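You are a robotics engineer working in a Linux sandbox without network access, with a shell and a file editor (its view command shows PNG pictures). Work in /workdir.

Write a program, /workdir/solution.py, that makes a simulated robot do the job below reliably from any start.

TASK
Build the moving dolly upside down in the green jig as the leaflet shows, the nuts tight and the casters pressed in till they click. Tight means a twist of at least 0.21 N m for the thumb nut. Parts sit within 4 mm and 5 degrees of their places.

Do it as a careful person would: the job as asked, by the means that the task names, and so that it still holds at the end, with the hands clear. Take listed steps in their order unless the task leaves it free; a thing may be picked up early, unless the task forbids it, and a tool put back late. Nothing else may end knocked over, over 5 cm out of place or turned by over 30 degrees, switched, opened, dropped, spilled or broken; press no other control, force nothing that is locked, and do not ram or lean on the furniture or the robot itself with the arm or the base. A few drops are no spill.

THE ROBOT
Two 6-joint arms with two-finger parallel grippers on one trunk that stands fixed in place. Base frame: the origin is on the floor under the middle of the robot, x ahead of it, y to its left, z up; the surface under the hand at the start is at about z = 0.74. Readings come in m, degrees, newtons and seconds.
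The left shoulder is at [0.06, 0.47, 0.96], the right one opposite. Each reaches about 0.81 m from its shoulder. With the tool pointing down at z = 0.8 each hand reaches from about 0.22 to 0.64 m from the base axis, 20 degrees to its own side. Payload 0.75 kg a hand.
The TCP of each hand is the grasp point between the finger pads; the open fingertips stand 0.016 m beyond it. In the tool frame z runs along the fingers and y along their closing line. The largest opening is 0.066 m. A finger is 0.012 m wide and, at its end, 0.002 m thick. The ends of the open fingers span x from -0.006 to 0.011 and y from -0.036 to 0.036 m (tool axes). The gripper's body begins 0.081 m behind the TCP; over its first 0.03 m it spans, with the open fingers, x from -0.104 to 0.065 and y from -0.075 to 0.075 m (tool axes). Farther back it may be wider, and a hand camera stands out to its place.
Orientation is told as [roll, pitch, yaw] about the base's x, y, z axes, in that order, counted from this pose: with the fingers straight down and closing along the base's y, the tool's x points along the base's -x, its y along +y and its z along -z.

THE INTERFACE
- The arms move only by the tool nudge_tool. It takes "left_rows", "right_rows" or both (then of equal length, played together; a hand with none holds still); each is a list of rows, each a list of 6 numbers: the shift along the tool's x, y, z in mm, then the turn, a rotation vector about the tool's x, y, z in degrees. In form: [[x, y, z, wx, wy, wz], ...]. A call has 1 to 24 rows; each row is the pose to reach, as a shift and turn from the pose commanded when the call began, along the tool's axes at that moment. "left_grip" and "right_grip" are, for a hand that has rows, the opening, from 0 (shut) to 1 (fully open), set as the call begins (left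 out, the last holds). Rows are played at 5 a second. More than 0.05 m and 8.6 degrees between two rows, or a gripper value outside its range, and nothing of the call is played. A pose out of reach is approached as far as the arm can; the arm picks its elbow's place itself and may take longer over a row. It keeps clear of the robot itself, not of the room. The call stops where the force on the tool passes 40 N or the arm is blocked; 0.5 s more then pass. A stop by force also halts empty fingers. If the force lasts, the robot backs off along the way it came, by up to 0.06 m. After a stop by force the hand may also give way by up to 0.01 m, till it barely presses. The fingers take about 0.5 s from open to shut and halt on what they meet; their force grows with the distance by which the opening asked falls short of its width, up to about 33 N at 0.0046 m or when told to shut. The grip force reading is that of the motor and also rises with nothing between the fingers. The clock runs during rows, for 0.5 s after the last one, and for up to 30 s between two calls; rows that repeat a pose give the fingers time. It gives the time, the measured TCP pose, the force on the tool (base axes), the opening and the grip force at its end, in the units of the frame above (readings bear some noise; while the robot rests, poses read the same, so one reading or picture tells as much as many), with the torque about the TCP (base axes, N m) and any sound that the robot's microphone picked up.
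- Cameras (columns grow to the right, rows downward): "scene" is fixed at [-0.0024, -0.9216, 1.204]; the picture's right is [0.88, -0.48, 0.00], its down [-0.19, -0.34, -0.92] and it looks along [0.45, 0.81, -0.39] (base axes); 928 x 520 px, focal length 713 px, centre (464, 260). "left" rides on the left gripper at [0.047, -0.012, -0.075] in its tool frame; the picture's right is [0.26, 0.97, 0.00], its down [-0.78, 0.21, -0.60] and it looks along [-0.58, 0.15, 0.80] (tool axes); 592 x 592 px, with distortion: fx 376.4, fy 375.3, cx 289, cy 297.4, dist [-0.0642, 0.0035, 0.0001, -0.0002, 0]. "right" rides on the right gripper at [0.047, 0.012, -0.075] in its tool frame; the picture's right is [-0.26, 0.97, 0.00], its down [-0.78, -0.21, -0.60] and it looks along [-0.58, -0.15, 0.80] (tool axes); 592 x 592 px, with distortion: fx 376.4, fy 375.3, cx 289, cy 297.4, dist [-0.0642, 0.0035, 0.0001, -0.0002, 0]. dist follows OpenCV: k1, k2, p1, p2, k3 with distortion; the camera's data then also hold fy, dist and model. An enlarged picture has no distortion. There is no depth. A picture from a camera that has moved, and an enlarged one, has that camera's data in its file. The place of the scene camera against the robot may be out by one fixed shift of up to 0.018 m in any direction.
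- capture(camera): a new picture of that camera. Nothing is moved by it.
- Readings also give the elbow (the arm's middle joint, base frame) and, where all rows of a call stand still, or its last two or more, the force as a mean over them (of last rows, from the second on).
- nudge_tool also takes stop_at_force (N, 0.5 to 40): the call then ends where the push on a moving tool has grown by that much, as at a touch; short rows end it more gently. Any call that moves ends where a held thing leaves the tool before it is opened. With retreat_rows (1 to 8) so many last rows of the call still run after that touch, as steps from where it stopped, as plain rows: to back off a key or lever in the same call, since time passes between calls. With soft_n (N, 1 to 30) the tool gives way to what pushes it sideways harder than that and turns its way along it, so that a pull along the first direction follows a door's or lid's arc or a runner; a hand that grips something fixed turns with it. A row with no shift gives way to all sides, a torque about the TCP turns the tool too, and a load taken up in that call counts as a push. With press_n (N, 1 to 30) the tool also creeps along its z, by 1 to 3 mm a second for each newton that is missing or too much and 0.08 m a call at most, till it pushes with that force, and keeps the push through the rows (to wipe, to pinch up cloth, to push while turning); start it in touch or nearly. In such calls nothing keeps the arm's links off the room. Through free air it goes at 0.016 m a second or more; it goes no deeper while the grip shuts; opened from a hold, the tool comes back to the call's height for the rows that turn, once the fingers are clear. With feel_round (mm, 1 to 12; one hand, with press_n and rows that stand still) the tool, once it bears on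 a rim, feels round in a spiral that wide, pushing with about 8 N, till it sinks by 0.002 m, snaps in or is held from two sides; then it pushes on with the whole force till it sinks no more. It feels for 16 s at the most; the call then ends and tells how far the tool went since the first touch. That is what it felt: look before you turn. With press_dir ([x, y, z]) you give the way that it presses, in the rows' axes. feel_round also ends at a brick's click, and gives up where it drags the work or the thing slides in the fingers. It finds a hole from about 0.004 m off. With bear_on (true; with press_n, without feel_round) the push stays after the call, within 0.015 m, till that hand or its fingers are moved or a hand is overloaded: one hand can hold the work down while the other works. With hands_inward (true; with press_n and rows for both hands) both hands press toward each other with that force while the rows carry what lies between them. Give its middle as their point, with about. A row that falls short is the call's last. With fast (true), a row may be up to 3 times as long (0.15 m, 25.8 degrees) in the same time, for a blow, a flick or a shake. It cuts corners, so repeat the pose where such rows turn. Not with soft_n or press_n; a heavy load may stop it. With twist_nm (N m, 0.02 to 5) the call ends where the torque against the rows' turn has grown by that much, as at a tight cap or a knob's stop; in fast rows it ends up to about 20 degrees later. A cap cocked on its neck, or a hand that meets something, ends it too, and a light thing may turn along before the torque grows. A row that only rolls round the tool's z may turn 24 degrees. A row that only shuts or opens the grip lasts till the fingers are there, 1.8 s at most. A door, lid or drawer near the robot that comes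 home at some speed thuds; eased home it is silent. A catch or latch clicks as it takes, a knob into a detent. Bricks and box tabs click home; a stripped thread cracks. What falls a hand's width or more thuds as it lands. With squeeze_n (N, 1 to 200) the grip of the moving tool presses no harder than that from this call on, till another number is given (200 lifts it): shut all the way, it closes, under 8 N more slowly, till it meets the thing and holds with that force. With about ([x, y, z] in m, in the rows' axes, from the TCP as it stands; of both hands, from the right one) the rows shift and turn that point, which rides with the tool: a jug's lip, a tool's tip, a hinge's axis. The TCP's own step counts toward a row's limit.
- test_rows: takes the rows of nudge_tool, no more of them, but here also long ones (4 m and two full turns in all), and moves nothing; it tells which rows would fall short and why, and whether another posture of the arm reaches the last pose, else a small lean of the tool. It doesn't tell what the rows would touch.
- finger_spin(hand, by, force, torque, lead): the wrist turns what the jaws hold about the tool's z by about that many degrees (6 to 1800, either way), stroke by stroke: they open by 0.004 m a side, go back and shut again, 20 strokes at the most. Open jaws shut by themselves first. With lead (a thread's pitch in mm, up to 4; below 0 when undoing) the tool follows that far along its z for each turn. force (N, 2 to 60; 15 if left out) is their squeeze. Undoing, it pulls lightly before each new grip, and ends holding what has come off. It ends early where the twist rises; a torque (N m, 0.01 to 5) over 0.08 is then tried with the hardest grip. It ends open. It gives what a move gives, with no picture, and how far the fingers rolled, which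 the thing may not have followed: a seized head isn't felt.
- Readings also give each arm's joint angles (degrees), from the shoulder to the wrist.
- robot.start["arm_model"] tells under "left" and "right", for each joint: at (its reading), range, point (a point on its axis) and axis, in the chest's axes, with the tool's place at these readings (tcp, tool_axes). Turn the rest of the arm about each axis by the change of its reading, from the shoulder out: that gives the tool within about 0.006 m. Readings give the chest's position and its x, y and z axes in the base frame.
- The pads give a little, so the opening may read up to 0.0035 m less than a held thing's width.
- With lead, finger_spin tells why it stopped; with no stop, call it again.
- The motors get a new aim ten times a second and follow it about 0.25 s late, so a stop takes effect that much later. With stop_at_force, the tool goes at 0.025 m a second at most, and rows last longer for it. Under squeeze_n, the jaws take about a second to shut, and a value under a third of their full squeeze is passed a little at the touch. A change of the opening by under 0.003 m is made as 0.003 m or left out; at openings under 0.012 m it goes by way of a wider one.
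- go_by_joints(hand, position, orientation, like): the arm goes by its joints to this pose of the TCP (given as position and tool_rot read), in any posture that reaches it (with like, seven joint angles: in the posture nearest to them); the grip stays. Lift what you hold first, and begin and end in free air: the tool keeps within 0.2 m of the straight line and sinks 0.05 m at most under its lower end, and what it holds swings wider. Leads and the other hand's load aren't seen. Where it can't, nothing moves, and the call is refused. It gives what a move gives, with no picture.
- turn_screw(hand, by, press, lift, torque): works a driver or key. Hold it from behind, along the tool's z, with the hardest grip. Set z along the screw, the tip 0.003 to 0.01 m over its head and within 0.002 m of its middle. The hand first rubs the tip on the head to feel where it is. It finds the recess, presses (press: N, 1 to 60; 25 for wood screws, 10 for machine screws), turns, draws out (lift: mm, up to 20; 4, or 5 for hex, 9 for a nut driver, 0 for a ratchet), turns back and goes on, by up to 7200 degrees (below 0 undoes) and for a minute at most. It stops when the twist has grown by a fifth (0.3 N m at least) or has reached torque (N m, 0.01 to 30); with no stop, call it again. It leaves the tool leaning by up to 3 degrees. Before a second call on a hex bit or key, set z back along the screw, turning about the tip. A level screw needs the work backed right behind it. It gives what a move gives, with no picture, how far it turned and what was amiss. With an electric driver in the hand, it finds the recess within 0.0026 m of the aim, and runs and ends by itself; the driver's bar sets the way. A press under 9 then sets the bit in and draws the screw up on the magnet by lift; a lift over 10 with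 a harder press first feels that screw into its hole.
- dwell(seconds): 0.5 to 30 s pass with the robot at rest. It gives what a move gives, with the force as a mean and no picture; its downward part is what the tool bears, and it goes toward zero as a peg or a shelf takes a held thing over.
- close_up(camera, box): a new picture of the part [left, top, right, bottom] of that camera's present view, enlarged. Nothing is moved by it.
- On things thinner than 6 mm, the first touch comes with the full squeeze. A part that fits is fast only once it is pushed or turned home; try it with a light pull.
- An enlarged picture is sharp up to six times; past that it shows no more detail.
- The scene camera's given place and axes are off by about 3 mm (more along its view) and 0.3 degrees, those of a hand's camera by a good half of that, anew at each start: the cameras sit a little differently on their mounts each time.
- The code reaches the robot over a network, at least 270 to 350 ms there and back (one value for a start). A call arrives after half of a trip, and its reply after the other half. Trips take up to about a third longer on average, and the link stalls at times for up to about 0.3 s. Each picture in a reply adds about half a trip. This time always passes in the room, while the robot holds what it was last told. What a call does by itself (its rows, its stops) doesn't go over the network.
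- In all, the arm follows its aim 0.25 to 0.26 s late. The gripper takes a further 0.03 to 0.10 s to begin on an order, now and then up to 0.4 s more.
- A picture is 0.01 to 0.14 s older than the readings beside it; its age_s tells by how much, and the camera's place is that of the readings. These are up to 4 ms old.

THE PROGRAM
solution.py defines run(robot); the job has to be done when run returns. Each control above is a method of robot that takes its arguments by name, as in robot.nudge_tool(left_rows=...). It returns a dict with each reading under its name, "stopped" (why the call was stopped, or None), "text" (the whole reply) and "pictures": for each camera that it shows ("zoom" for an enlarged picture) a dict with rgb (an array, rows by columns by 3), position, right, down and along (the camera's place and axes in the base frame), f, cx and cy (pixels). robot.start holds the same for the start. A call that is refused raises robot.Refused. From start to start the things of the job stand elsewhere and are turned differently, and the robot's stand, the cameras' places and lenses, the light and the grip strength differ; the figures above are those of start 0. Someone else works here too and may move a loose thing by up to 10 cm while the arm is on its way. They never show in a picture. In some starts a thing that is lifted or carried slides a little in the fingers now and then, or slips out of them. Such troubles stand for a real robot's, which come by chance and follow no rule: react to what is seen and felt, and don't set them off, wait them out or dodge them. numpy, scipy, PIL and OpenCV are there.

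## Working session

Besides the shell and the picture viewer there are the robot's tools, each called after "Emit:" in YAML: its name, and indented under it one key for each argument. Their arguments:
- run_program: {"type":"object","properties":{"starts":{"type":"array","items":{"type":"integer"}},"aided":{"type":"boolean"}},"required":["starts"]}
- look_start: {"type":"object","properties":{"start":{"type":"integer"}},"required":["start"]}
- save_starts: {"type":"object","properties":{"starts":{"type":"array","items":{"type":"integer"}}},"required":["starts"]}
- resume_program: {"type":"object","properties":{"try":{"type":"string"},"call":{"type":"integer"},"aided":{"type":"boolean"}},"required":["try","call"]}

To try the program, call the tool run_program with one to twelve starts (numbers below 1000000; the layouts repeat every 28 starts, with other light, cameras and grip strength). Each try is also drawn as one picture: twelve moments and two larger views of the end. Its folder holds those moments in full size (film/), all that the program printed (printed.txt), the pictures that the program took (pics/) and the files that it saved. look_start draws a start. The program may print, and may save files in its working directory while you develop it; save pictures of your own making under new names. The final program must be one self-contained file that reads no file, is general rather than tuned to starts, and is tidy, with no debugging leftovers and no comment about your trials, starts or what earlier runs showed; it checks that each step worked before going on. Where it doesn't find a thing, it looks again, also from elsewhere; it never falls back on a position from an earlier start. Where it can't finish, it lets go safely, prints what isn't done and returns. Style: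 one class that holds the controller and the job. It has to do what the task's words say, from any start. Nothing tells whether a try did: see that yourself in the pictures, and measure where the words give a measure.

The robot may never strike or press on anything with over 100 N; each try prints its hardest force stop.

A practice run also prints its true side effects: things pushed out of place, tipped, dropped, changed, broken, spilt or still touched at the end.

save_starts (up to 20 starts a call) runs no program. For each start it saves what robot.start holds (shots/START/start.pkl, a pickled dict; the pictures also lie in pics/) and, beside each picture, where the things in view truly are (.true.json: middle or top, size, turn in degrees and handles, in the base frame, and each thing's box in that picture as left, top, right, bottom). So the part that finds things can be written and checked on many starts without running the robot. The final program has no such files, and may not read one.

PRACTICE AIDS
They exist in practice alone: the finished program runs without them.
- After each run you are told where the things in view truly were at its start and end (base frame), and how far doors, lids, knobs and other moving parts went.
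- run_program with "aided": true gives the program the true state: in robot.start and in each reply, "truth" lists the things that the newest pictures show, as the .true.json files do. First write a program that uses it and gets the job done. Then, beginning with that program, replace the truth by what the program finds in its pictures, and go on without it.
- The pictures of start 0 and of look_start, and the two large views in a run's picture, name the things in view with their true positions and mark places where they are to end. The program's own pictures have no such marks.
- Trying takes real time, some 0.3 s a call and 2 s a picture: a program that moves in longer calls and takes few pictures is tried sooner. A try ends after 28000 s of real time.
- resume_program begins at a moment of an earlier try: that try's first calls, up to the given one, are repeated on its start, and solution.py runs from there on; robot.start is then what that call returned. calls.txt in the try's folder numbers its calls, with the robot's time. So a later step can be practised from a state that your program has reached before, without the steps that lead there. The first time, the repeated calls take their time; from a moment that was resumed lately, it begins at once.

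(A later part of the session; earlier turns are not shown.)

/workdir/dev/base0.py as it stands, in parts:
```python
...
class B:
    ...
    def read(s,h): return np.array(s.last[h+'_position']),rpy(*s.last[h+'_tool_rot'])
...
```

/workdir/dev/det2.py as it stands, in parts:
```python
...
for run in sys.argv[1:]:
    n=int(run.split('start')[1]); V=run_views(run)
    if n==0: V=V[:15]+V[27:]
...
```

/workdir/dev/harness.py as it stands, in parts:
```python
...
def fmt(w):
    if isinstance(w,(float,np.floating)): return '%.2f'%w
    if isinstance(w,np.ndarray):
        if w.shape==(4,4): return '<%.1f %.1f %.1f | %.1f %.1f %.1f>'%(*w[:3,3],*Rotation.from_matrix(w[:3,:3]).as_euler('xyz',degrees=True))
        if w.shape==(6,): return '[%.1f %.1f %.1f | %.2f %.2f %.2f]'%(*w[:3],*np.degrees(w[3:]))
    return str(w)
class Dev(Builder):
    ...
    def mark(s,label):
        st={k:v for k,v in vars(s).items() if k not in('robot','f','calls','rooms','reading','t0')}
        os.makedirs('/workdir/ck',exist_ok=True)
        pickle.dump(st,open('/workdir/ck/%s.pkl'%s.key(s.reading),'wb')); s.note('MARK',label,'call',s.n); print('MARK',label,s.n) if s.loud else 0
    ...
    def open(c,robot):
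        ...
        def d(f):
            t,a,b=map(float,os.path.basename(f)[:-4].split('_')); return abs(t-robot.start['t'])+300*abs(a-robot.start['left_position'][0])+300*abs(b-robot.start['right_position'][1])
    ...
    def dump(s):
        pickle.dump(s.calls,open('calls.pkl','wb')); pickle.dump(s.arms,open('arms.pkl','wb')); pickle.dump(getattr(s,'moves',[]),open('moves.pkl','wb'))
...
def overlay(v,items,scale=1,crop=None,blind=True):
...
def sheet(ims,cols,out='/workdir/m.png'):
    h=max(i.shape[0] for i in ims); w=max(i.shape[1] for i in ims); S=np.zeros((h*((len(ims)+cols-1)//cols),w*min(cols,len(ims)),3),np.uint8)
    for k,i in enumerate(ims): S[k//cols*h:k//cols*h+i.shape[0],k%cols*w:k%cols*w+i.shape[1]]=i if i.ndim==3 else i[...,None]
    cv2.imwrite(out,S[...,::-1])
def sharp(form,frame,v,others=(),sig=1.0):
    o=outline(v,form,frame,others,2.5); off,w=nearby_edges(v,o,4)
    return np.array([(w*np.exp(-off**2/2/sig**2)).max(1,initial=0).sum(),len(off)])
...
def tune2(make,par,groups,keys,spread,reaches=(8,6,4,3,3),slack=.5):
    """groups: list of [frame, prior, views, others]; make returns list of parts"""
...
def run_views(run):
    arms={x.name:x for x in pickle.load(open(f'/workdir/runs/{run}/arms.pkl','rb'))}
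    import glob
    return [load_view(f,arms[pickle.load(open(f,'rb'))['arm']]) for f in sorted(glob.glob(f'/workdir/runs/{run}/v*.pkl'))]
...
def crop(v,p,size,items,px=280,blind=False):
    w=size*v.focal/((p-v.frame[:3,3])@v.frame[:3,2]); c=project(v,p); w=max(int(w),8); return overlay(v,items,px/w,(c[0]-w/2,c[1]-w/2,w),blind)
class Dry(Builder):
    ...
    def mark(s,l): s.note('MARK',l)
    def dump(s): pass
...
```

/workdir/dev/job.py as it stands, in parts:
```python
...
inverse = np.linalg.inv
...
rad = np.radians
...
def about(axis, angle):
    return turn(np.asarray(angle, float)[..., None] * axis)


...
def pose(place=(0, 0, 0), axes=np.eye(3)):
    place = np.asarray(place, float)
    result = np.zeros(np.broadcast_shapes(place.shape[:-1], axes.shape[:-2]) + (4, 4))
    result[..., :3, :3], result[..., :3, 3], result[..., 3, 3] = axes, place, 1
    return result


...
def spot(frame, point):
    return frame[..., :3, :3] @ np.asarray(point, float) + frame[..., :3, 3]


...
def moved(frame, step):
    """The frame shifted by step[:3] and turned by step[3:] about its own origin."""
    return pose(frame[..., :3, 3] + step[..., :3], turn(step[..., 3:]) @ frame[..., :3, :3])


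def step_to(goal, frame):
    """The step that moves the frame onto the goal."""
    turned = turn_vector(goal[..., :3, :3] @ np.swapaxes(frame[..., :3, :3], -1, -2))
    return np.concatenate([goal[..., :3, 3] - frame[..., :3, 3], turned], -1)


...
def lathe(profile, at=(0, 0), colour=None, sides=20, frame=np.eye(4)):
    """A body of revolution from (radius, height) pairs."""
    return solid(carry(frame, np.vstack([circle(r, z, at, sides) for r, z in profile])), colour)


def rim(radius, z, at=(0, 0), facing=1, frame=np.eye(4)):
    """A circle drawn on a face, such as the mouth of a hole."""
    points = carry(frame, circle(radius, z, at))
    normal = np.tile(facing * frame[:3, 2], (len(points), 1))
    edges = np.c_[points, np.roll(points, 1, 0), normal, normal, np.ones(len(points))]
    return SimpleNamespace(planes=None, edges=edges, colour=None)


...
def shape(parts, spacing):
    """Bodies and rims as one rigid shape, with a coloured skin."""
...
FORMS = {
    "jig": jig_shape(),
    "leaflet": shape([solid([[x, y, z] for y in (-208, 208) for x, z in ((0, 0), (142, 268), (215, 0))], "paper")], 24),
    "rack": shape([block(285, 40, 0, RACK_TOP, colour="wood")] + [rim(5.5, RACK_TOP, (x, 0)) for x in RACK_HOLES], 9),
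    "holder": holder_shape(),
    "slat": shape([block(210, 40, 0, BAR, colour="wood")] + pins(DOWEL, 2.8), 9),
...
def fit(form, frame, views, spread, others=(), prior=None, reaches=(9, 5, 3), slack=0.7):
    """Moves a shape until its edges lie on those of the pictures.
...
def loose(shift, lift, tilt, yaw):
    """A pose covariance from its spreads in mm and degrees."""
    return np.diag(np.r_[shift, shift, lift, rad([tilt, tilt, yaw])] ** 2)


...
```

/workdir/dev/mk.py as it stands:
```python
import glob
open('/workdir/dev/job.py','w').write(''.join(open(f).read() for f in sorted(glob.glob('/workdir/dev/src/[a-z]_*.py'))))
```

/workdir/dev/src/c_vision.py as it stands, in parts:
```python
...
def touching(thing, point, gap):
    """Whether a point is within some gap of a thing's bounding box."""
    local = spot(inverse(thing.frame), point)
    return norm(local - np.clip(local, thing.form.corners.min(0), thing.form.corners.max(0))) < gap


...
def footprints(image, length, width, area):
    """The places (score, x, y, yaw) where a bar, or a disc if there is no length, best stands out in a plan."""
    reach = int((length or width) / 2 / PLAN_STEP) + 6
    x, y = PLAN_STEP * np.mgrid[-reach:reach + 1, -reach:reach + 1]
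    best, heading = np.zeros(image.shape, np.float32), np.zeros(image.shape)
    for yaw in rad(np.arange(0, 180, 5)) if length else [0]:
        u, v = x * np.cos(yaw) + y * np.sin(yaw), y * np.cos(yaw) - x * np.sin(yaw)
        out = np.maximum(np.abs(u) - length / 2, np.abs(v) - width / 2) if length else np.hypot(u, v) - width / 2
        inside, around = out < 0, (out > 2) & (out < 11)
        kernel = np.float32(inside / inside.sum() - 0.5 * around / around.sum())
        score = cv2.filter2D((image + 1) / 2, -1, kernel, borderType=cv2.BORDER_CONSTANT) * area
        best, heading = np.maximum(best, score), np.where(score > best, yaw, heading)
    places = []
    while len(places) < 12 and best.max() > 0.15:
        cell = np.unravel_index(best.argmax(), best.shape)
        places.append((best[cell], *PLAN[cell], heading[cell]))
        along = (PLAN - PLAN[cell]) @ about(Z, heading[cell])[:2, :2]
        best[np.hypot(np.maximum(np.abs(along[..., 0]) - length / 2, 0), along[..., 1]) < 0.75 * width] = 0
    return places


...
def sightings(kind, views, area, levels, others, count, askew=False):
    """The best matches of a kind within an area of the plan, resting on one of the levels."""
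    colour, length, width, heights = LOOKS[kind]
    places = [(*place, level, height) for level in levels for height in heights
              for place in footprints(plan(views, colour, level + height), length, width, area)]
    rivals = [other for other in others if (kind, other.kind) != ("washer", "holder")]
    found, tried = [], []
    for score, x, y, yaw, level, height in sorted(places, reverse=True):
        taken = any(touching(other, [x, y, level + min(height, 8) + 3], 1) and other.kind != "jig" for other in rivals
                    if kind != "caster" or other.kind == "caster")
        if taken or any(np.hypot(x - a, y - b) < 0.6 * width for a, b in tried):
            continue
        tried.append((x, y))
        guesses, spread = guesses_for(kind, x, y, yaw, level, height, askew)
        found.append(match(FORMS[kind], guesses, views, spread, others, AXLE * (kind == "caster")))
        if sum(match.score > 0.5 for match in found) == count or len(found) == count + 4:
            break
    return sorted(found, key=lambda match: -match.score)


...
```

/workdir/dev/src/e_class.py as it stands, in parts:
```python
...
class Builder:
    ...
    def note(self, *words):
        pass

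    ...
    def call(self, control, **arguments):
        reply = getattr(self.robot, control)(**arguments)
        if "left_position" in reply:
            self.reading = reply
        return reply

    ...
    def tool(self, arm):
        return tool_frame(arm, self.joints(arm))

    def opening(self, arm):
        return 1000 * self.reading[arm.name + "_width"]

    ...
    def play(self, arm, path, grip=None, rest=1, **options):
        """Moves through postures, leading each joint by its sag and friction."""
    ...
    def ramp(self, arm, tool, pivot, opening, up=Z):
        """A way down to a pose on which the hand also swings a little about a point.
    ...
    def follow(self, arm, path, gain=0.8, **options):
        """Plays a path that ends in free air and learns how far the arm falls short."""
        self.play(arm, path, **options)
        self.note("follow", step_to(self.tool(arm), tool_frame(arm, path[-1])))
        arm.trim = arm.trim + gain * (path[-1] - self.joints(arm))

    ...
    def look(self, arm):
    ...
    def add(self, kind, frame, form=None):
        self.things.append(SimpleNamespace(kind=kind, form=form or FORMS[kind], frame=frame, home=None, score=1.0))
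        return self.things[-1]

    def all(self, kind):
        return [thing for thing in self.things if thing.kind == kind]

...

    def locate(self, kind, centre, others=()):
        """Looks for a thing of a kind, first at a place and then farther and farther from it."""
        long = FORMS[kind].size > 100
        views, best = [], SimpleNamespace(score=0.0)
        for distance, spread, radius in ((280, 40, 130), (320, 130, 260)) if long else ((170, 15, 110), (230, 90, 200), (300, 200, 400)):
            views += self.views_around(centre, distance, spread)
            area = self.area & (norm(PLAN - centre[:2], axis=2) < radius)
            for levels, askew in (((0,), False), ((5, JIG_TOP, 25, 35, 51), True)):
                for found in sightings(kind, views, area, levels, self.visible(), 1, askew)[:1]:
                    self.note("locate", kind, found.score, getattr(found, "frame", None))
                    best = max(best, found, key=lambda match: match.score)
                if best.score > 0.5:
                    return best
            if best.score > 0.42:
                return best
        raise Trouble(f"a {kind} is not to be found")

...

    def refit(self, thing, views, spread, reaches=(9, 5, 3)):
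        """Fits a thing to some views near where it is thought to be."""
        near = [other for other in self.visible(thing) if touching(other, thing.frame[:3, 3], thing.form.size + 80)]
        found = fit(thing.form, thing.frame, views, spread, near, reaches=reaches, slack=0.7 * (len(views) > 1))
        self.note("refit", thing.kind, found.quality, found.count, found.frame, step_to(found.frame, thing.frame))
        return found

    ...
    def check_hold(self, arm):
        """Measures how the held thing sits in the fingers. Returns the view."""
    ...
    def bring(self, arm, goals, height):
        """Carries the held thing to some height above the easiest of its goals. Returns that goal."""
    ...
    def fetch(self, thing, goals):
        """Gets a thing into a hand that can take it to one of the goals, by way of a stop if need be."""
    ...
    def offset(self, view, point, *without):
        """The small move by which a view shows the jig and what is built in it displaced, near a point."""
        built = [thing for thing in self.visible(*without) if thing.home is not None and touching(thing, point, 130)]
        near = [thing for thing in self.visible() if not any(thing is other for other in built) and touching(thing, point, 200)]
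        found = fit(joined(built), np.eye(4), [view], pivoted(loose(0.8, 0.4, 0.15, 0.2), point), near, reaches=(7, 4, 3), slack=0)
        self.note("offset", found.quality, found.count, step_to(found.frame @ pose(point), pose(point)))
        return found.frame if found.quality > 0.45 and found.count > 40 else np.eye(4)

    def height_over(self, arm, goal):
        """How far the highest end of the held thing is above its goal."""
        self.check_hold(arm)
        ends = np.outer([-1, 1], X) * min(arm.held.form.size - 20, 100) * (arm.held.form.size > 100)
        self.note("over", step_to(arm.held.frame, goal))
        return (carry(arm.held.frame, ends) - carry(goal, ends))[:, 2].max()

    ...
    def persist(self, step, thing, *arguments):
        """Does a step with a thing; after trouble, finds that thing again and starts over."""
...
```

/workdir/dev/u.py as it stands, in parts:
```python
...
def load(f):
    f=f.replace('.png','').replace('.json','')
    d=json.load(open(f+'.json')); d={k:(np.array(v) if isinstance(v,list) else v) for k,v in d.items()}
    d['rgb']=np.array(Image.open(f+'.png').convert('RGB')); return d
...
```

View /workdir/m.png

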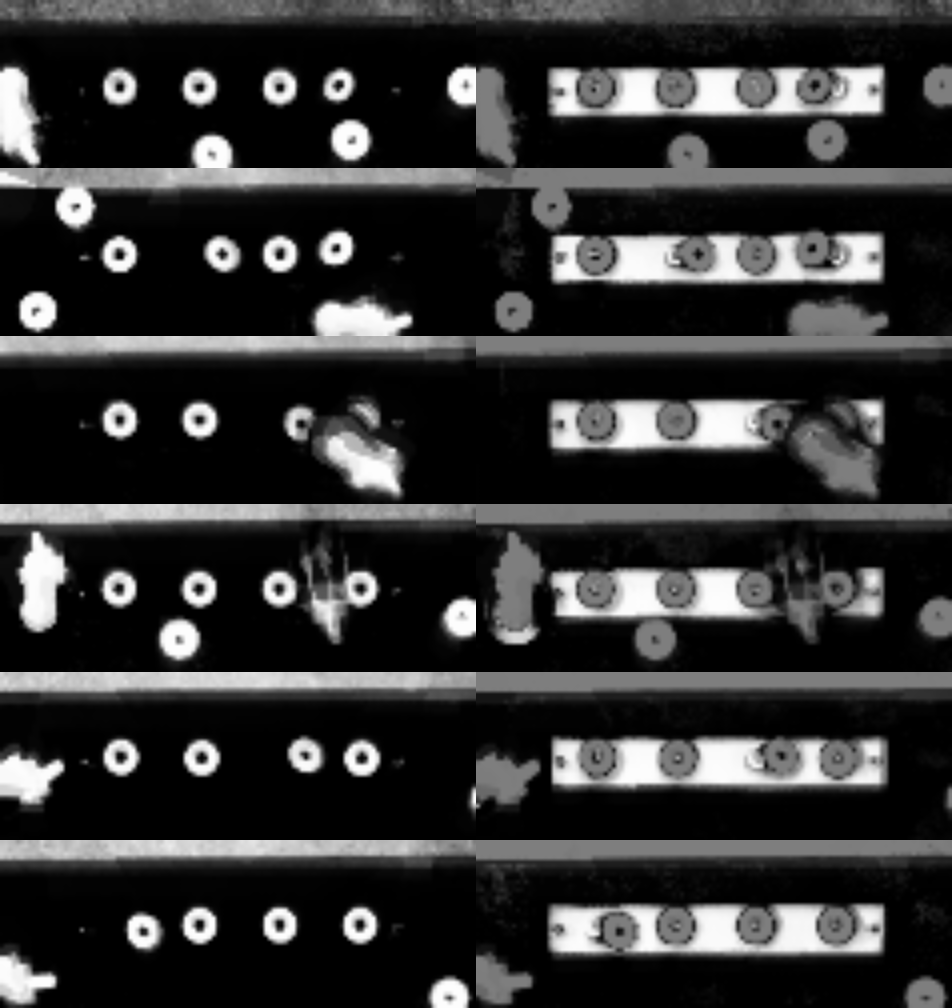

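```bash
cd /workdir && python3 - <<'E'
p='dev/src/c_vision.py'; s=open(p).read()
s=s.replace("while len(places) < 12 and best.max() > 0.15:","while len(places) < 30 and best.max() > 0.15:")
s=s.replace("or len(found) == count + 4:","or len(found) == count + 6:")
s=s.replace('''        taken = any(touching(other, [x, y, level + min(height, 8) + 3], 1) and other.kind != "jig" for other in rivals
                    if kind != "caster" or other.kind == "caster")''','''        taken = any(touching(other, [x, y, level + height + 3 * (height < 8)], 1 + 6 * (other.form.size < 20)) for other in rivals
                    if other.kind != "jig" and (kind != "caster" or other.kind == "caster"))''')
open(p,'w').write(s)
E
python3 dev/mk.py
sed -i 's/(p%.1f)%s'"'"'%('"'"'| '"'"'\*(k==count),f.score,f.plan,/:%s'"'"'%('"'"'| '"'"'*(k==count),f.score,/; s/^    area=table_top(V); print.*PLAN\[area\].max(0));/    for v in V: v.backdrop=silhouette(v,[carry(f.frame,FORMS["leaflet"].corners)],0)\n    area=table_top(V);/; s/V=run_views(run)$/V=run_views(run)[:(99 if run[:3]=="011" else 28)]/' dev/det2.py
(python3 dev/det2.py 022_start1 022_start5 022_start2 011_start0 011_start6 > /tmp/o1 2>&1 & python3 dev/det2.py 011_start10 011_start11 011_start8 011_start12 022_start4 >/tmp/o2 2>&1; wait); cat /tmp/o1 /tmp/o2 | grep -v cpu | cut -c1-220
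```

```text
022_start1 leaflet <248.5 -14.7 0.3 | 0.4 0.2 -0.2> 0.74
  board 0.79:1 0.71:1;  rack 0.74:@4,-319;  rail 0.68:1 0.60:2 | 0.50:@94,222;  slat 0.68:1;  holder 0.54:@4,-414
  caster 0.65:1 0.62:1 0.58:2 0.57:@284,-293;  nut 0.65:1 0.64:1 0.64:1 0.61:0;  washer 0.76:2 0.75:2 0.67:2 0.63:1
022_start5 leaflet <228.3 32.4 0.4 | -0.0 0.3 -0.8> 0.72
  board 0.79:1 0.67:0;  rack 0.77:@4,-319;  rail 0.72:1 0.61:1;  slat 0.69:1;  holder 0.58:@4,-415
  caster 0.72:2 0.63:2 0.62:@329,-260 0.57:1;  nut 0.67:2 0.66:1 0.66:2 0.66:0;  washer 0.79:1 0.79:1 0.78:1 0.77:1
022_start2 leaflet <244.1 -34.4 0.4 | 0.0 0.0 2.1> 0.69
  board 0.77:2 0.72:1;  rack 0.70:@4,-319;  rail 0.70:1 0.67:1;  slat 0.71:1;  holder 0.53:@5,-414
  caster 0.66:2 0.64:2 0.62:@225,-336 0.38:9 | 0.22:@242,153;  nut 0.65:1 0.64:2 0.62:1 0.58:1;  washer 0.79:1 0.79:1 0.78:2 0.76:2
011_start0 leaflet <230.1 60.3 0.2 | -1.3 0.0 -8.0> 0.40
  board 0.76:1 0.75:1;  rack 0.76:@5,-320;  rail 0.70:0 0.67:1 | 0.47:@61,206;  slat 0.69:1;  holder 0.55:@4,-416
  caster 0.70:1 0.66:@125,-181 0.64:1 0.45:1 | 0.22:@341,266;  nut 0.66:0 0.65:1 0.63:1 0.19:@-199,97 | 0.17:@-209,223;  washer 0.79:1 0.79:1 0.79:1 0.75:1
011_start6 leaflet <238.9 -22.3 0.2 | 0.2 0.4 2.6> 0.71
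  board 0.71:2 0.71:1;  rack 0.73:@5,-321;  rail 0.69:1 0.65:2;  slat 0.68:1;  holder 0.45:@2,-417 | 0.15:@136,-324
  caster 0.69:1 0.64:@188,-325 0.60:2 0.30:3 | 0.26:@240,26;  nut 0.66:2 0.66:0 0.65:2 0.64:1;  washer 0.77:2 0.76:1 0.75:1 0.75:2
011_start10 leaflet <243.8 -31.3 0.3 | 0.3 0.6 -2.5> 0.78
  board 0.76:1 0.73:1;  rack 0.73:@4,-321;  rail 0.68:1 0.63:1;  slat 0.67:1;  holder 0.40:@10,-416 | 0.11:@-194,-255
  caster 0.70:@103,-385 0.66:1 0.64:1 0.62:2;  nut 0.64:1 0.63:1 0.62:1 0.60:1;  washer 0.78:1 0.76:1 0.30:@-204,224 0.25:@-185,-482 | 0.22:@-196,303
011_start11 leaflet <230.6 -61.6 0.1 | -0.1 0.2 0.4> 0.72
  board 0.77:1 0.68:2;  rack 0.72:@4,-321;  rail 0.71:1 0.60:1;  slat 0.63:1;  holder 0.36:@10,-416 | 0.16:@-150,-417
  caster 0.66:1 0.52:3 0.47:11 0.34:@-168,-113 | 0.24:@394,-281;  nut 0.68:1 0.66:1 0.65:1 0.59:1;  washer 0.76:1 0.76:1 0.75:1 0.75:1
011_start8 leaflet <243.0 108.9 0.1 | -0.4 0.2 1.4> 0.59
  board 0.72:0 0.62:1;  rack 0.64:@5,-320;  rail 0.69:1 0.50:18 | 0.48:@88,313;  slat 0.63:1;  holder 0.53:@5,-415
  caster 0.60:@249,-315 0.55:1 0.55:1 0.48:@317,-92 | 0.18:@269,180;  nut 0.60:1 0.58:1 0.56:2 0.56:0;  washer 0.78:1 0.76:1 0.75:1 0.72:1
011_start12 leaflet <240.9 37.2 0.0 | -0.1 0.4 -3.1> 0.72
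  board 0.79:1 0.78:2;  rack 0.72:@4,-320;  rail 0.71:1 0.70:2 | 0.48:@-48,215;  slat 0.71:1;  holder 0.58:@4,-415
  caster 0.65:1 0.61:1 0.58:@-161,-412 0.55:3;  nut 0.66:1 0.64:0 0.64:0 0.62:1;  washer 0.80:1 0.79:0 0.79:1 0.77:1
022_start4 leaflet <236.4 -5.9 0.3 | 0.2 0.2 -1.0> 0.74
  board 0.78:1 0.75:1;  rack 0.73:@4,-319;  rail 0.72:1 0.59:1;  slat 0.71:1;  holder 0.54:@4,-414
  caster 0.70:1 0.59:@276,-332 0.59:2 0.38:16 | 0.24:@401,212;  nut 0.68:1 0.65:1 0.64:1 0.63:1;  washer 0.80:2 0.80:2 0.79:2 0.78:2
```

```bash
cd /workdir && python3 - <<'E'
p='dev/src/e_class.py'; s=open(p).read()
s=s.replace('''    def refit(self, thing, views''','''    def spare(self, kind):
        """A loose thing of a kind, looked for afresh if none is known."""
        known = [thing for thing in self.all(kind) if thing.home is None]
        if known:
            return max(known, key=lambda thing: thing.score)
        return self.add(kind, self.locate(kind, self.all("holder")[0].frame[:3, 3]).frame)

    def refit(self, thing, views''')
s=s.replace("def locate(self, kind, centre, others=()):","def locate(self, kind, centre):")
open(p,'w').write(s)
E
python3 dev/mk.py
cat > solution.py <<'E'
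import sys; sys.path.insert(0,'/workdir/dev')
from harness import *
def studs(b):
    S=[spot(r.frame,[x,0,0]) for r in b.all('rail') for x in (-78,78)]
    return sorted(S,key=lambda p:(round(p[1]/100),p[0]))
def run(robot):
    b,resumed=Dev.open(robot)
    try:
        for t in b.things:
            if t.home is not None: t.frame=moved(t.home,step_to(t.frame,t.home)*[1,1,0,0,0,1])
        for p in studs(b):
            b.persist(b.lay,b.spare('washer'),pose([p[0],p[1],52]),15.5,6)
            b.mark('placed washer')
        p=studs(b)[0]; nut=b.spare('nut'); goal=pose([p[0],p[1],66.5+7-1.5])
        arm=b.fetch(nut,goal[None]); goal=b.bring(arm,goal[None],26)
        seen=b.offset(b.check_hold(arm),goal[:3,3])@goal
        b.mark('nut over')
        way=b.ramp(arm,seen@inverse(arm.inside),seen[:3,3],arm.width)
        b.follow(arm,way([22,18,14,11])); b.follow(arm,way([9,7,5]),0.6); b.height_over(arm,seen)
        b.play(arm,way([3,1,-1,-3,-5])); b.height_over(arm,seen)
        b.mark('nut on')
        for k in range(3):
            r=b.call('finger_spin',hand=arm.name,by=360,lead=1.5,force=15,torque=0.3)
            b.note('tool',b.tool(arm),b.opening(arm))
            nut.frame=b.refit(nut,[b.look(arm)],loose(2,2,3,0.1)).frame
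    except Trouble as e: b.note('TROUBLE',e); print(e)
    finally: b.dump()
E
```

```text
(no output)
```

Emit:
resume_program:
  try: "022_start1"
  call: 202

```text
start 1: the program ran to its end; ended at 736 s after 117 calls; force stops 0; side effects: dolly board1 is still touched; dolly washer2 is still touched; picture: runs/024_start1/film.png
truly, at the start (base frame, m): middle slat middle [0.625, -0.126, 0.759], turned -3.0 degrees; carpeted rail middle [0.379, -0.32, 0.767], turned -90.0 degrees; long board middle [0.495, 0.145, 0.749], turned 1.0 degrees; carpeted rail middle [0.514, 0.36, 0.767], turned 51.0 degrees; long board middle [0.473, 0.223, 0.749], turned 2.0 degrees; washer middle [0.36, -0.493, 0.757], turned -90.0 degrees; washer middle [0.42, -0.493, 0.757], turned -90.0 degrees; washer middle [0.48, -0.493, 0.757], turned -90.0 degrees; washer middle [0.524, -0.495, 0.753], turned -90.0 degrees; thumb nut middle [0.63, -0.283, 0.747], turned -17.0 degrees; caster middle [0.545, -0.293, 0.755], turned -92.0 degrees; thumb nut middle [0.429, -0.443, 0.747], turned 120.0 degrees; caster middle [0.284, -0.465, 0.755], turned -34.0 degrees; thumb nut middle [0.62, -0.494, 0.747], turned 113.0 degrees; caster middle [0.622, -0.389, 0.755], turned -4.0 degrees; thumb nut middle [0.533, -0.454, 0.747], turned 163.0 degrees
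truly, at the end (base frame, m): middle slat middle [0.446, -0.077, 0.771], turned -90.0 degrees; carpeted rail middle [0.446, -0.177, 0.779], turned -90.0 degrees; long board middle [0.524, -0.077, 0.783], turned -90.0 degrees; carpeted rail middle [0.446, 0.023, 0.779], turned -90.0 degrees; long board middle [0.369, -0.076, 0.783], turned 90.0 degrees; washer middle [0.524, -0.177, 0.793], turned 0.0 degrees; washer middle [0.368, -0.178, 0.793], turned -121.0 degrees; washer middle [0.368, 0.024, 0.793], turned 79.0 degrees; thumb nut middle [0.63, -0.283, 0.747], turned -17.0 degrees; caster middle [0.545, -0.293, 0.755], turned -92.0 degrees; thumb nut middle [0.429, -0.443, 0.747], turned 120.0 degrees; caster middle [0.284, -0.465, 0.755], turned -34.0 degrees; thumb nut middle [0.62, -0.494, 0.747], turned 113.0 degrees; caster middle [0.622, -0.389, 0.755], turned -4.0 degrees; thumb nut middle [0.35, -0.116, 0.805], turned -1.0 degrees; caster middle [0.73, -0.371, 0.755], turned -16.0 degrees
```

```bash
cd /workdir; dev/lg 024_start1 | grep -v follow | cut -c1-330
```

```text
202 410s resumed /workdir/ck/410.4_0.25_-0.50.pkl 1.44
202 410s plans [0.94  inf]
202 410s fetch washer right <1.0 0.0 13.0 | 180.0 0.0 180.0> <-77.0 -99.1 58.0 | 0.0 0.0 0.0>
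204 413s refit washer 0.73 194 <34.7 -414.3 16.6 | 0.4 -0.4 0.0> [0.2 0.1 0.1 | -0.12 -0.14 0.04]
208 421s closed 24.80 32.60 [-0.6 0.3 -0.3 | 0.17 -0.28 0.14]
210 423s held washer 24.80 0.63 205 <33.9 -414.4 45.3 | -1.0 -0.8 0.8> [0.3 -0.4 0.4 | -1.49 -0.57 0.08]
210 423s bring 1.02 <-77.0 -99.1 58.0 | 0.0 0.0 0.0>
212 427s held washer 24.80 0.66 205 <-76.7 -98.0 89.5 | 0.2 -0.2 -0.3> [0.1 -0.0 -0.3 | 0.33 -0.37 -0.01]
212 427s offset 0.56 596 [0.6 -0.5 0.6 | 0.12 0.40 -0.17]
216 433s held washer 24.80 0.60 204 <-75.3 -99.5 66.9 | 0.2 3.8 -0.3> [0.2 -0.0 -0.2 | -0.34 3.58 -0.11]
216 433s over [1.1 0.1 8.3 | 0.05 3.42 -0.17]
220 440s held washer 24.80 0.70 200 <-76.7 -99.8 63.6 | -0.0 5.5 0.1> [-0.3 0.0 0.5 | -0.25 5.18 0.10]
220 440s over [-0.3 -0.1 4.9 | -0.16 5.12 0.22]
222 442s held washer 24.80 0.69 197 <-76.7 -99.9 57.0 | 0.5 1.6 -0.6> [-0.4 0.1 0.5 | 0.24 0.89 -0.01]
222 442s over [-0.3 -0.2 -1.7 | 0.35 1.24 -0.41]
225 447s refit washer 0.71 185 <-77.5 -100.7 52.6 | 0.3 0.7 -0.6> [-0.8 -0.8 1.7 | -0.20 -0.95 -0.02]
225 447s offset 0.52 617 [0.7 -0.6 0.3 | 0.14 0.29 -0.13]
225 447s laid washer [-1.2 -1.0 0.3 | 0.14 0.40 -0.46]
225 447s MARK placed washer call 225
225 447s plans [0.94  inf]
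225 447s fetch washer right <1.0 0.0 13.0 | 180.0 0.0 180.0> <79.0 -99.5 58.0 | 0.0 0.0 0.0>
227 452s refit washer 0.73 197 <-25.0 -414.1 16.6 | 0.1 0.0 -0.0> [0.5 0.3 0.2 | -0.14 -0.27 -0.02]
231 459s closed 24.80 32.80 [-1.5 -0.3 -0.2 | 0.47 -0.30 -0.30]
233 461s held washer 24.80 0.69 205 <-24.4 -413.1 46.4 | 0.2 -0.5 0.3> [1.1 0.1 0.1 | -0.14 -0.59 0.25]
233 461s bring 0.58 <79.0 -99.5 58.0 | 0.0 0.0 90.0>
235 466s held washer 24.80 0.67 205 <79.4 -98.5 90.9 | -0.3 -0.0 89.8> [-0.0 0.1 -0.1 | -0.06 -0.20 0.01]
235 466s offset 0.65 620 [0.3 -0.3 0.6 | 0.25 0.14 0.12]
239 472s held washer 24.80 0.70 204 <78.7 -100.3 61.5 | 0.4 0.4 89.9> [-0.0 -0.0 0.2 | -0.45 -0.08 0.02]
239 472s over [-0.7 -0.4 2.9 | -0.67 0.22 -0.17]
241 474s held washer 24.80 0.68 204 <79.1 -98.9 58.5 | 0.0 0.4 90.2> [-0.0 -0.2 0.3 | -0.63 -0.18 0.12]
241 474s over [-0.3 1.0 -0.1 | -0.70 -0.12 0.10]
244 478s refit washer 0.71 192 <79.2 -99.1 53.3 | -0.1 -0.2 90.2> [0.1 -0.2 0.8 | 0.60 -0.12 0.04]
244 478s offset 0.65 732 [0.5 -0.3 0.6 | 0.23 0.12 0.15]
244 478s laid washer [-0.4 0.8 0.7 | -0.08 -0.22 0.10]
244 478s MARK placed washer call 244
250 490s locate washer 0.73 <78.7 -416.4 13.6 | 7.0 -18.6 -1.2>
250 490s plans [3.15  inf]
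250 490s fetch washer right <0.1 0.0 13.2 | 180.0 5.0 15.0> <-78.7 100.8 58.0 | 0.0 0.0 0.0>
252 495s refit washer 0.64 197 <78.9 -416.8 13.5 | 7.1 -18.8 -1.4> [0.2 -0.4 -0.1 | 0.09 -0.28 -0.10]
256 502s closed 23.20 33.20 [0.5 0.3 0.2 | -0.24 -0.07 0.29]
258 505s held washer 23.20 0.69 184 <78.5 -417.0 42.9 | 8.7 -18.7 -1.2> [-0.3 -0.2 -0.2 | 1.90 0.10 0.54]
258 505s bring 1.67 <-78.7 100.8 58.0 | 0.0 0.0 180.0>
261 515s held washer 23.20 0.67 184 <-78.3 99.7 91.9 | 0.3 0.1 179.9> [-0.2 -0.0 0.3 | -0.24 -0.02 0.12]
261 515s offset 0.33 702 [0.5 0.0 0.9 | -0.09 -0.06 -0.07]
265 521s held washer 23.20 0.65 184 <-77.0 100.3 63.2 | -0.0 0.5 -179.8> [0.2 0.0 -0.2 | 0.08 -0.32 0.24]
265 521s over [1.7 -0.5 5.2 | 0.03 -0.52 0.16]
267 523s held washer 23.20 0.62 184 <-77.6 99.0 56.8 | 0.2 0.2 179.7> [0.0 0.0 -0.1 | -0.08 -0.29 0.10]
267 523s over [1.2 -1.8 -1.2 | -0.21 -0.23 -0.34]
270 526s refit washer 0.68 186 <-77.0 99.1 53.0 | 0.1 1.2 179.7> [0.6 0.1 2.2 | 0.13 -0.92 0.06]
270 526s offset 0.38 838 [0.3 -0.4 0.9 | 0.05 -0.13 -0.02]
270 526s laid washer [1.7 -1.8 1.0 | -0.08 -1.16 -0.28]
270 526s MARK placed washer call 270
276 540s locate washer 0.64 <-85.6 -414.2 16.7 | 0.7 1.4 0.0>
276 540s plans [10.01   inf]
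276 540s fetch washer right <1.5 -5.4 12.8 | 180.0 30.0 -75.0> <77.3 100.1 58.0 | 0.0 0.0 0.0>
279 562s refit washer 0.75 196 <-85.8 -413.8 16.9 | 0.7 0.8 -0.0> [-0.1 0.3 0.3 | 0.08 -0.51 -0.07]
283 569s closed 23.20 33.10 [-0.5 -0.7 -0.3 | -0.00 0.19 -0.21]
285 572s held washer 23.20 0.80 162 <-84.7 -414.4 47.4 | 0.7 -0.9 -0.3> [0.5 0.8 0.7 | 0.04 -1.81 0.06]
285 572s bring 5.79 <77.3 100.1 58.0 | 0.0 0.0 -60.0>
288 579s held washer 23.20 0.77 166 <79.2 99.7 91.6 | -0.1 0.0 -59.8> [-0.1 -0.1 -0.1 | -0.13 0.05 0.26]
288 579s offset 0.57 298 [1.1 0.1 1.3 | -0.04 -0.14 0.15]
292 585s held washer 23.20 0.72 165 <78.3 100.1 63.5 | 0.4 -0.0 -59.6> [-0.2 -0.1 0.1 | -0.04 -0.09 0.08]
292 585s over [-0.1 -0.1 4.2 | 0.18 -0.19 0.26]
294 587s held washer 23.20 0.69 165 <79.0 100.3 60.2 | 0.2 -0.4 -59.6> [-0.3 -0.3 0.3 | -0.31 -0.30 0.09]
294 587s over [0.7 0.1 0.9 | -0.22 -0.29 0.28]
297 592s refit washer 0.72 173 <79.1 99.9 54.6 | 0.4 -0.1 -59.5> [0.1 -0.4 0.4 | 0.34 0.06 0.05]
297 592s offset 0.65 316 [1.4 0.1 1.2 | 0.02 -0.17 -0.01]
297 592s laid washer [0.4 -0.3 1.5 | 0.07 -0.19 0.48]
297 592s MARK placed washer call 297
297 592s plans [0.3 inf]
297 592s fetch nut right <-0.5 -0.9 13.0 | 180.0 0.0 60.0> <-77.0 -99.1 72.0 | 0.0 0.0 0.0>
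300 600s refit nut 0.56 223 <87.0 -376.9 6.7 | -1.0 1.1 3.6> [-0.5 -0.6 -0.5 | -0.31 0.36 -0.50]
304 607s closed 27.30 33.00 [-0.1 -0.5 0.2 | 0.35 -0.20 0.02]
306 610s held nut 27.30 0.41 190 <87.5 -377.1 34.3 | -0.3 3.8 3.8> [-1.2 -0.9 -1.4 | 0.35 2.97 -0.13]
306 610s bring 0.04 <-77.0 -99.1 72.0 | 0.0 0.0 75.0>
308 614s held nut 27.30 0.44 192 <-78.2 -98.4 97.5 | -0.6 0.6 74.2> [0.0 -0.2 -0.3 | -0.79 -0.67 -0.48]
308 614s offset 0.58 449 [0.8 -0.7 0.7 | 0.08 0.16 -0.04]
308 614s MARK nut over call 308
311 618s held nut 27.30 0.44 193 <-76.6 -100.0 76.3 | -0.5 -0.4 74.7> [0.0 0.0 0.1 | 0.25 0.28 -0.31]
311 618s over [-0.5 -0.1 3.5 | 0.15 -0.79 -0.25]
313 621s held nut 27.30 0.47 192 <-75.6 -99.6 71.6 | 0.7 -0.3 74.6> [-0.0 -0.0 -0.1 | -0.01 0.20 -0.08]
313 621s over [0.5 0.3 -1.2 | 0.37 0.43 -0.41]
313 621s MARK nut on call 313
314 672s   >> finger_spin fingers rolled: 60.0
314 672s   >> finger_spin strokes: 1
314 672s   >> finger_spin stopped: the grip shut on nothing
314 672s tool <-75.5 -96.7 72.8 | -178.9 -2.9 73.2> 5.60
315 672s refit nut 0.24 6 <-75.7 -99.6 71.6 | 0.7 -0.3 74.6> [-0.1 0.0 0.0 | 0.02 0.02 0.00]
316 732s   >> finger_spin fingers rolled: 29.0
316 732s   >> finger_spin strokes: 1
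316 732s   >> finger_spin stopped: the grip shut on nothing
316 732s tool <-76.8 -86.1 68.1 | 178.8 -3.8 108.2> 0.00
317 732s refit nut 0.00 0 <-75.7 -99.6 71.6 | 0.7 -0.3 74.6> [0.0 0.0 0.0 | 0.00 0.00 0.00]
318 735s   >> finger_spin fingers rolled: 0.0
318 735s   >> finger_spin strokes: 0
318 735s   >> finger_spin stopped: the jaws are shut, and hold nothing
318 735s tool <-76.7 -86.1 68.1 | 178.8 -3.8 108.2> 0.00
319 735s refit nut 0.00 0 <-75.7 -99.6 71.6 | 0.7 -0.3 74.6> [0.0 0.0 0.0 | 0.00 0.00 0.00]
```

```bash
cd /workdir && cat > /tmp/a.py <<'E'
import sys; sys.path.insert(0,'/workdir/dev')
from harness import *
V={v.n:v for v in run_views('024_start1')}
sheet([overlay(V[n],[],0.7,blind=False) for n in (300,308,311,313,315,317)],3)
for c in pickle.load(open('runs/024_start1/calls.pkl','rb')):
    if c[0] in (312,314): print(c[0],c[1],'\n'.join(l for l in c[3]['text'].split('\n') if not l.startswith(('left','chest'))))
E
python3 /tmp/a.py; ls runs/024_start1 | grep -v "^v0"; ls runs/024_start1/film
```

```text
312 nudge_tool t: 621.2
right_position: [0.3682, -0.1798, 0.8279]
right_tool_rot: [2.4, 4.7, -45.1]
right_ft_force: [0.3, 0.3, 10.9]
right_ft_torque: [-0.18, 0.2, 0.06]
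right_width: 0.0273
right_gripper_force: 33.0
right_joint angles: [41.0, 24.3, 0.0, 103.2, 6.4, 50.7, 82.2]
right_elbow: [0.1939, -0.354, 1.2089]
right joints allow a turn about the tool's z of: [90.0, -250.0]
314 finger_spin t: 672.5
right_position: [0.369, -0.177, 0.8147]
right_tool_rot: [-3.8, 4.0, -107.6]
right_ft_force: [-0.7, -0.6, 1.1]
right_mean force: [-0.81, -0.04, 0.78]
right_ft_torque: [0.04, -0.19, -0.04]
right_width: 0.0056
right_gripper_force: 17.1
right_joint angles: [41.0, 26.4, 0.0, 102.5, 7.0, 49.8, 143.9]
right_elbow: [0.2011, -0.3471, 1.202]
fingers rolled: 60.0
strokes: 1
stopped: the grip shut on nothing
arms.pkl
calls.pkl
calls.txt
film
film.png
log.txt
moves.pkl
pics
printed.txt
solution.py
00_405s.png
01_428s.png
02_452s.png
03_477s.png
04_503s.png
05_532s.png
06_532s.png
07_561s.png
08_592s.png
09_673s.png
10_732s.png
11_736s.png
```

View /workdir/m.png

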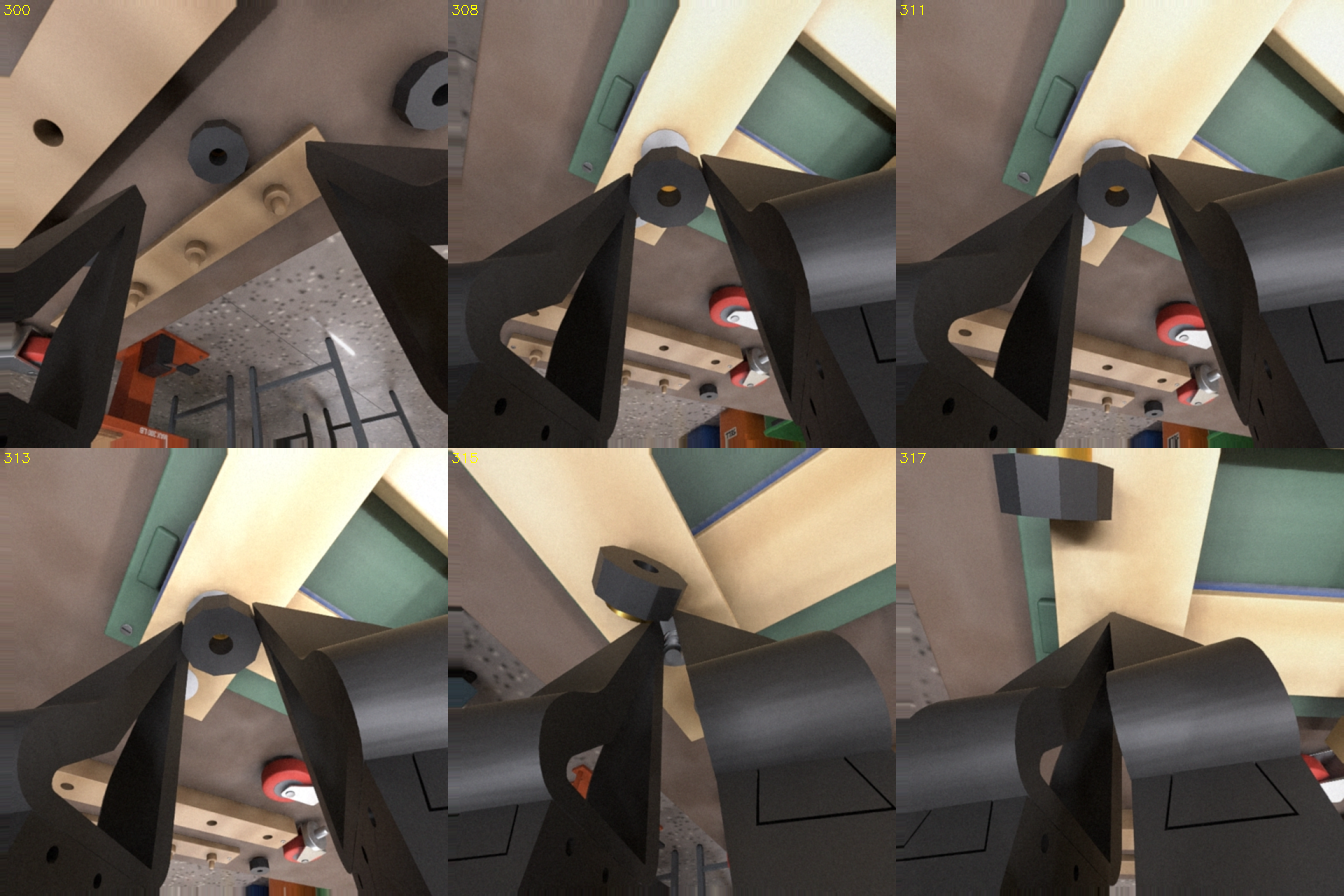

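```bash
cd /workdir && cat > /tmp/a.py <<'E'
import sys; sys.path.insert(0,'/workdir/dev')
from harness import *
V={v.n:v for v in run_views('024_start1')}
def br(v): v.rgb=np.uint8(255*(v.rgb/255.)**.55); return v
N=FORMS['nut']
sheet([overlay(br(V[315]),[],2.2,(180,110,200),False),overlay(br(V[317]),[],2.2,(120,0,200),False),overlay(br(V[319]),[],2.2,(120,0,200),False),
 overlay(br(V[300]),[(N,pose([87,-376.9,6.7]))],3.6,(250,150,120),False),overlay(V[300],[],3.6,(520,60,120),False),overlay(br(V[313]),[(N,pose([-75.6,-99.6,71.6]))],2.2,(220,170,200),False)],3)
E
python3 /tmp/a.py; tail -8 runs/024_start1/calls.txt | cut -c1-200
```

```text
312 621.2 s nudge_tool
313 621.5 s capture
314 672.5 s finger_spin
315 672.8 s capture
316 732.4 s finger_spin
317 732.7 s capture
318 735.3 s finger_spin
319 735.7 s capture
```

View /workdir/m.png

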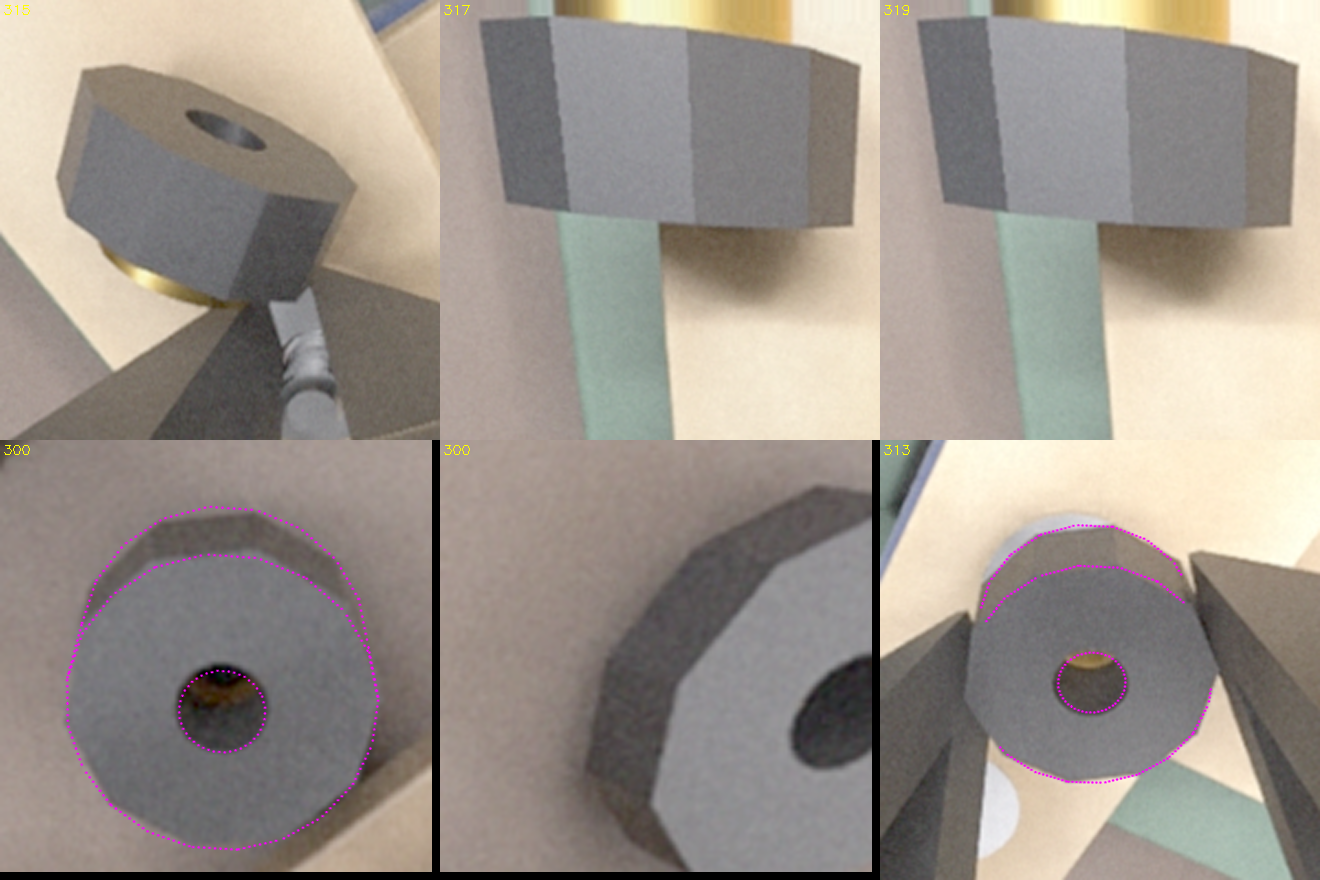

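```bash
cd /workdir && python3 -c "
import json,glob
for t in json.load(open('shots/1/pics/000_scene.true.json'))['things']:
    if t['name'] in('thumb nut','washer','caster','carpeted rail'): print(t)
" | awk '!s[$2]++' | cut -c1-400; cat > /tmp/a.py <<'E'
import sys; sys.path.insert(0,'/workdir/dev')
from harness import *
V={v.n:v for v in run_views('024_start1')}
def make(R=14.7,low=-3.5,r=8.5,h=4.2,top=7,bot=-7): return [lathe([(R,low),(R,top)],colour='dark',sides=10),lathe([(r,bot),(r,low)]),rim(h,top),rim(h,bot,facing=-1)]
F=shape(make(),4)
def best(v,frames,sp):
    return max((fit(F,f,[v],sp,reaches=(14,9,5,3),slack=0) for f in frames),key=lambda f:f.quality*min(f.count,100))
Y3=about(Z,rad(np.arange(0,36,6)))
G=[]
for n,p in ((300,[87,-376.9,6.7]),(313,[-75.6,-99.6,71.6]),(308,[-78.2,-98.4,97.5])):
    f=best(V[n],pose(p,Y3),loose(1,1,2,8)); print(n,fmt(f.frame),f.quality); G.append([f.frame,f.frame,[V[n]],()])
# lying nut
for n,px in ((317,(226,58)),(315,(273,190))):
    v=V[n]; d=v.frame[:3,:3]@np.r_[(np.array(px)-320)/v.focal,1]
    R=np.random.default_rng(0); fr=[]
    for k in range(500):
        z=R.uniform(60,72); p=v.frame[:3,3]+d*(z-v.frame[2,3])/d[2]
        fr.append(pose(p,about(Z,R.uniform(0,6.3))@about(X,rad(R.normal(90,8) if n==317 else R.uniform(10,70)))@about(Z,R.uniform(0,.63))))
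    sc=[sharp(F,f,v,sig=3) for f in fr]; fr=[fr[k] for k in np.argsort([-a[0]/(a[1]+20) for a in sc])[:25]]
    f=best(v,fr,loose(4,4,10,10)); print(n,fmt(f.frame),f.quality); G.append([f.frame,f.frame,[v],()])
par=tune2(make,dict(R=14.7,low=-3.5,r=8.5,h=4.2,top=7,bot=-7),G,['low','r','h','bot'],loose(2,2,5,8),slack=0)
F=shape(make(**par),4); print([fmt(g[0]) for g in G])
def br(v): v.rgb=np.uint8(255*(v.rgb/255.)**.55); return v
sheet([crop(br(g[2][0]),g[0][:3,3],45,[(F,g[0])],330) for g in G],4)
E
python3 /tmp/a.py
```

```text
{'name': 'carpeted rail', 'centre': [0.379, -0.32, 0.767], 'size': [0.056, 0.21, 0.055], 'yaw': -90.0, 'tilt': 0, 'foot_top_z': [0.74, 0.795], 'box': [396, 296, 515, 369]}
{'name': 'washer', 'centre': [0.36, -0.493, 0.757], 'size': [0.026, 0.026, 0.002], 'yaw': -90.0, 'tilt': 0, 'foot_top_z': [0.756, 0.758], 'box': [506, 384, 523, 397]}
{'name': 'thumb nut', 'centre': [0.63, -0.283, 0.747], 'size': [0.029, 0.029, 0.015], 'yaw': -17.0, 'tilt': 0, 'foot_top_z': [0.74, 0.755], 'box': [546, 274, 561, 287]}
{'name': 'caster', 'centre': [0.545, -0.293, 0.755], 'size': [0.039, 0.032, 0.064], 'yaw': -92.0, 'tilt': 93, 'foot_top_z': [0.737, 0.773], 'box': [511, 282, 536, 303]}
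300 <87.3 -376.5 6.9 | 0.1 -0.2 36.6> 0.7484087239309645
313 <-76.6 -98.1 74.1 | 3.8 1.4 1.5> 0.7345734662638365
308 <-79.1 -96.8 100.0 | 2.4 -1.2 36.3> 0.6963599534578812
317 <-95.0 -38.7 69.2 | 91.0 -31.5 -1.9> 0.6613484282951342
315 <-73.8 -74.2 64.3 | 80.0 -9.3 124.9> 0.36640346074889835
{'low': -3.69, 'r': 9.39, 'h': 4.34, 'bot': -7.27} q [0.75 0.77 0.74 0.67 0.4 ]
['<87.3 -376.5 6.8 | 0.1 -0.3 36.9>', '<-76.7 -98.0 74.5 | 4.4 1.5 1.3>', '<-79.2 -96.7 100.4 | 2.9 -1.6 36.6>', '<-95.1 -38.7 68.3 | 91.0 -33.3 -2.0>', '<-73.9 -74.2 64.2 | 80.8 -10.7 125.0>']
```

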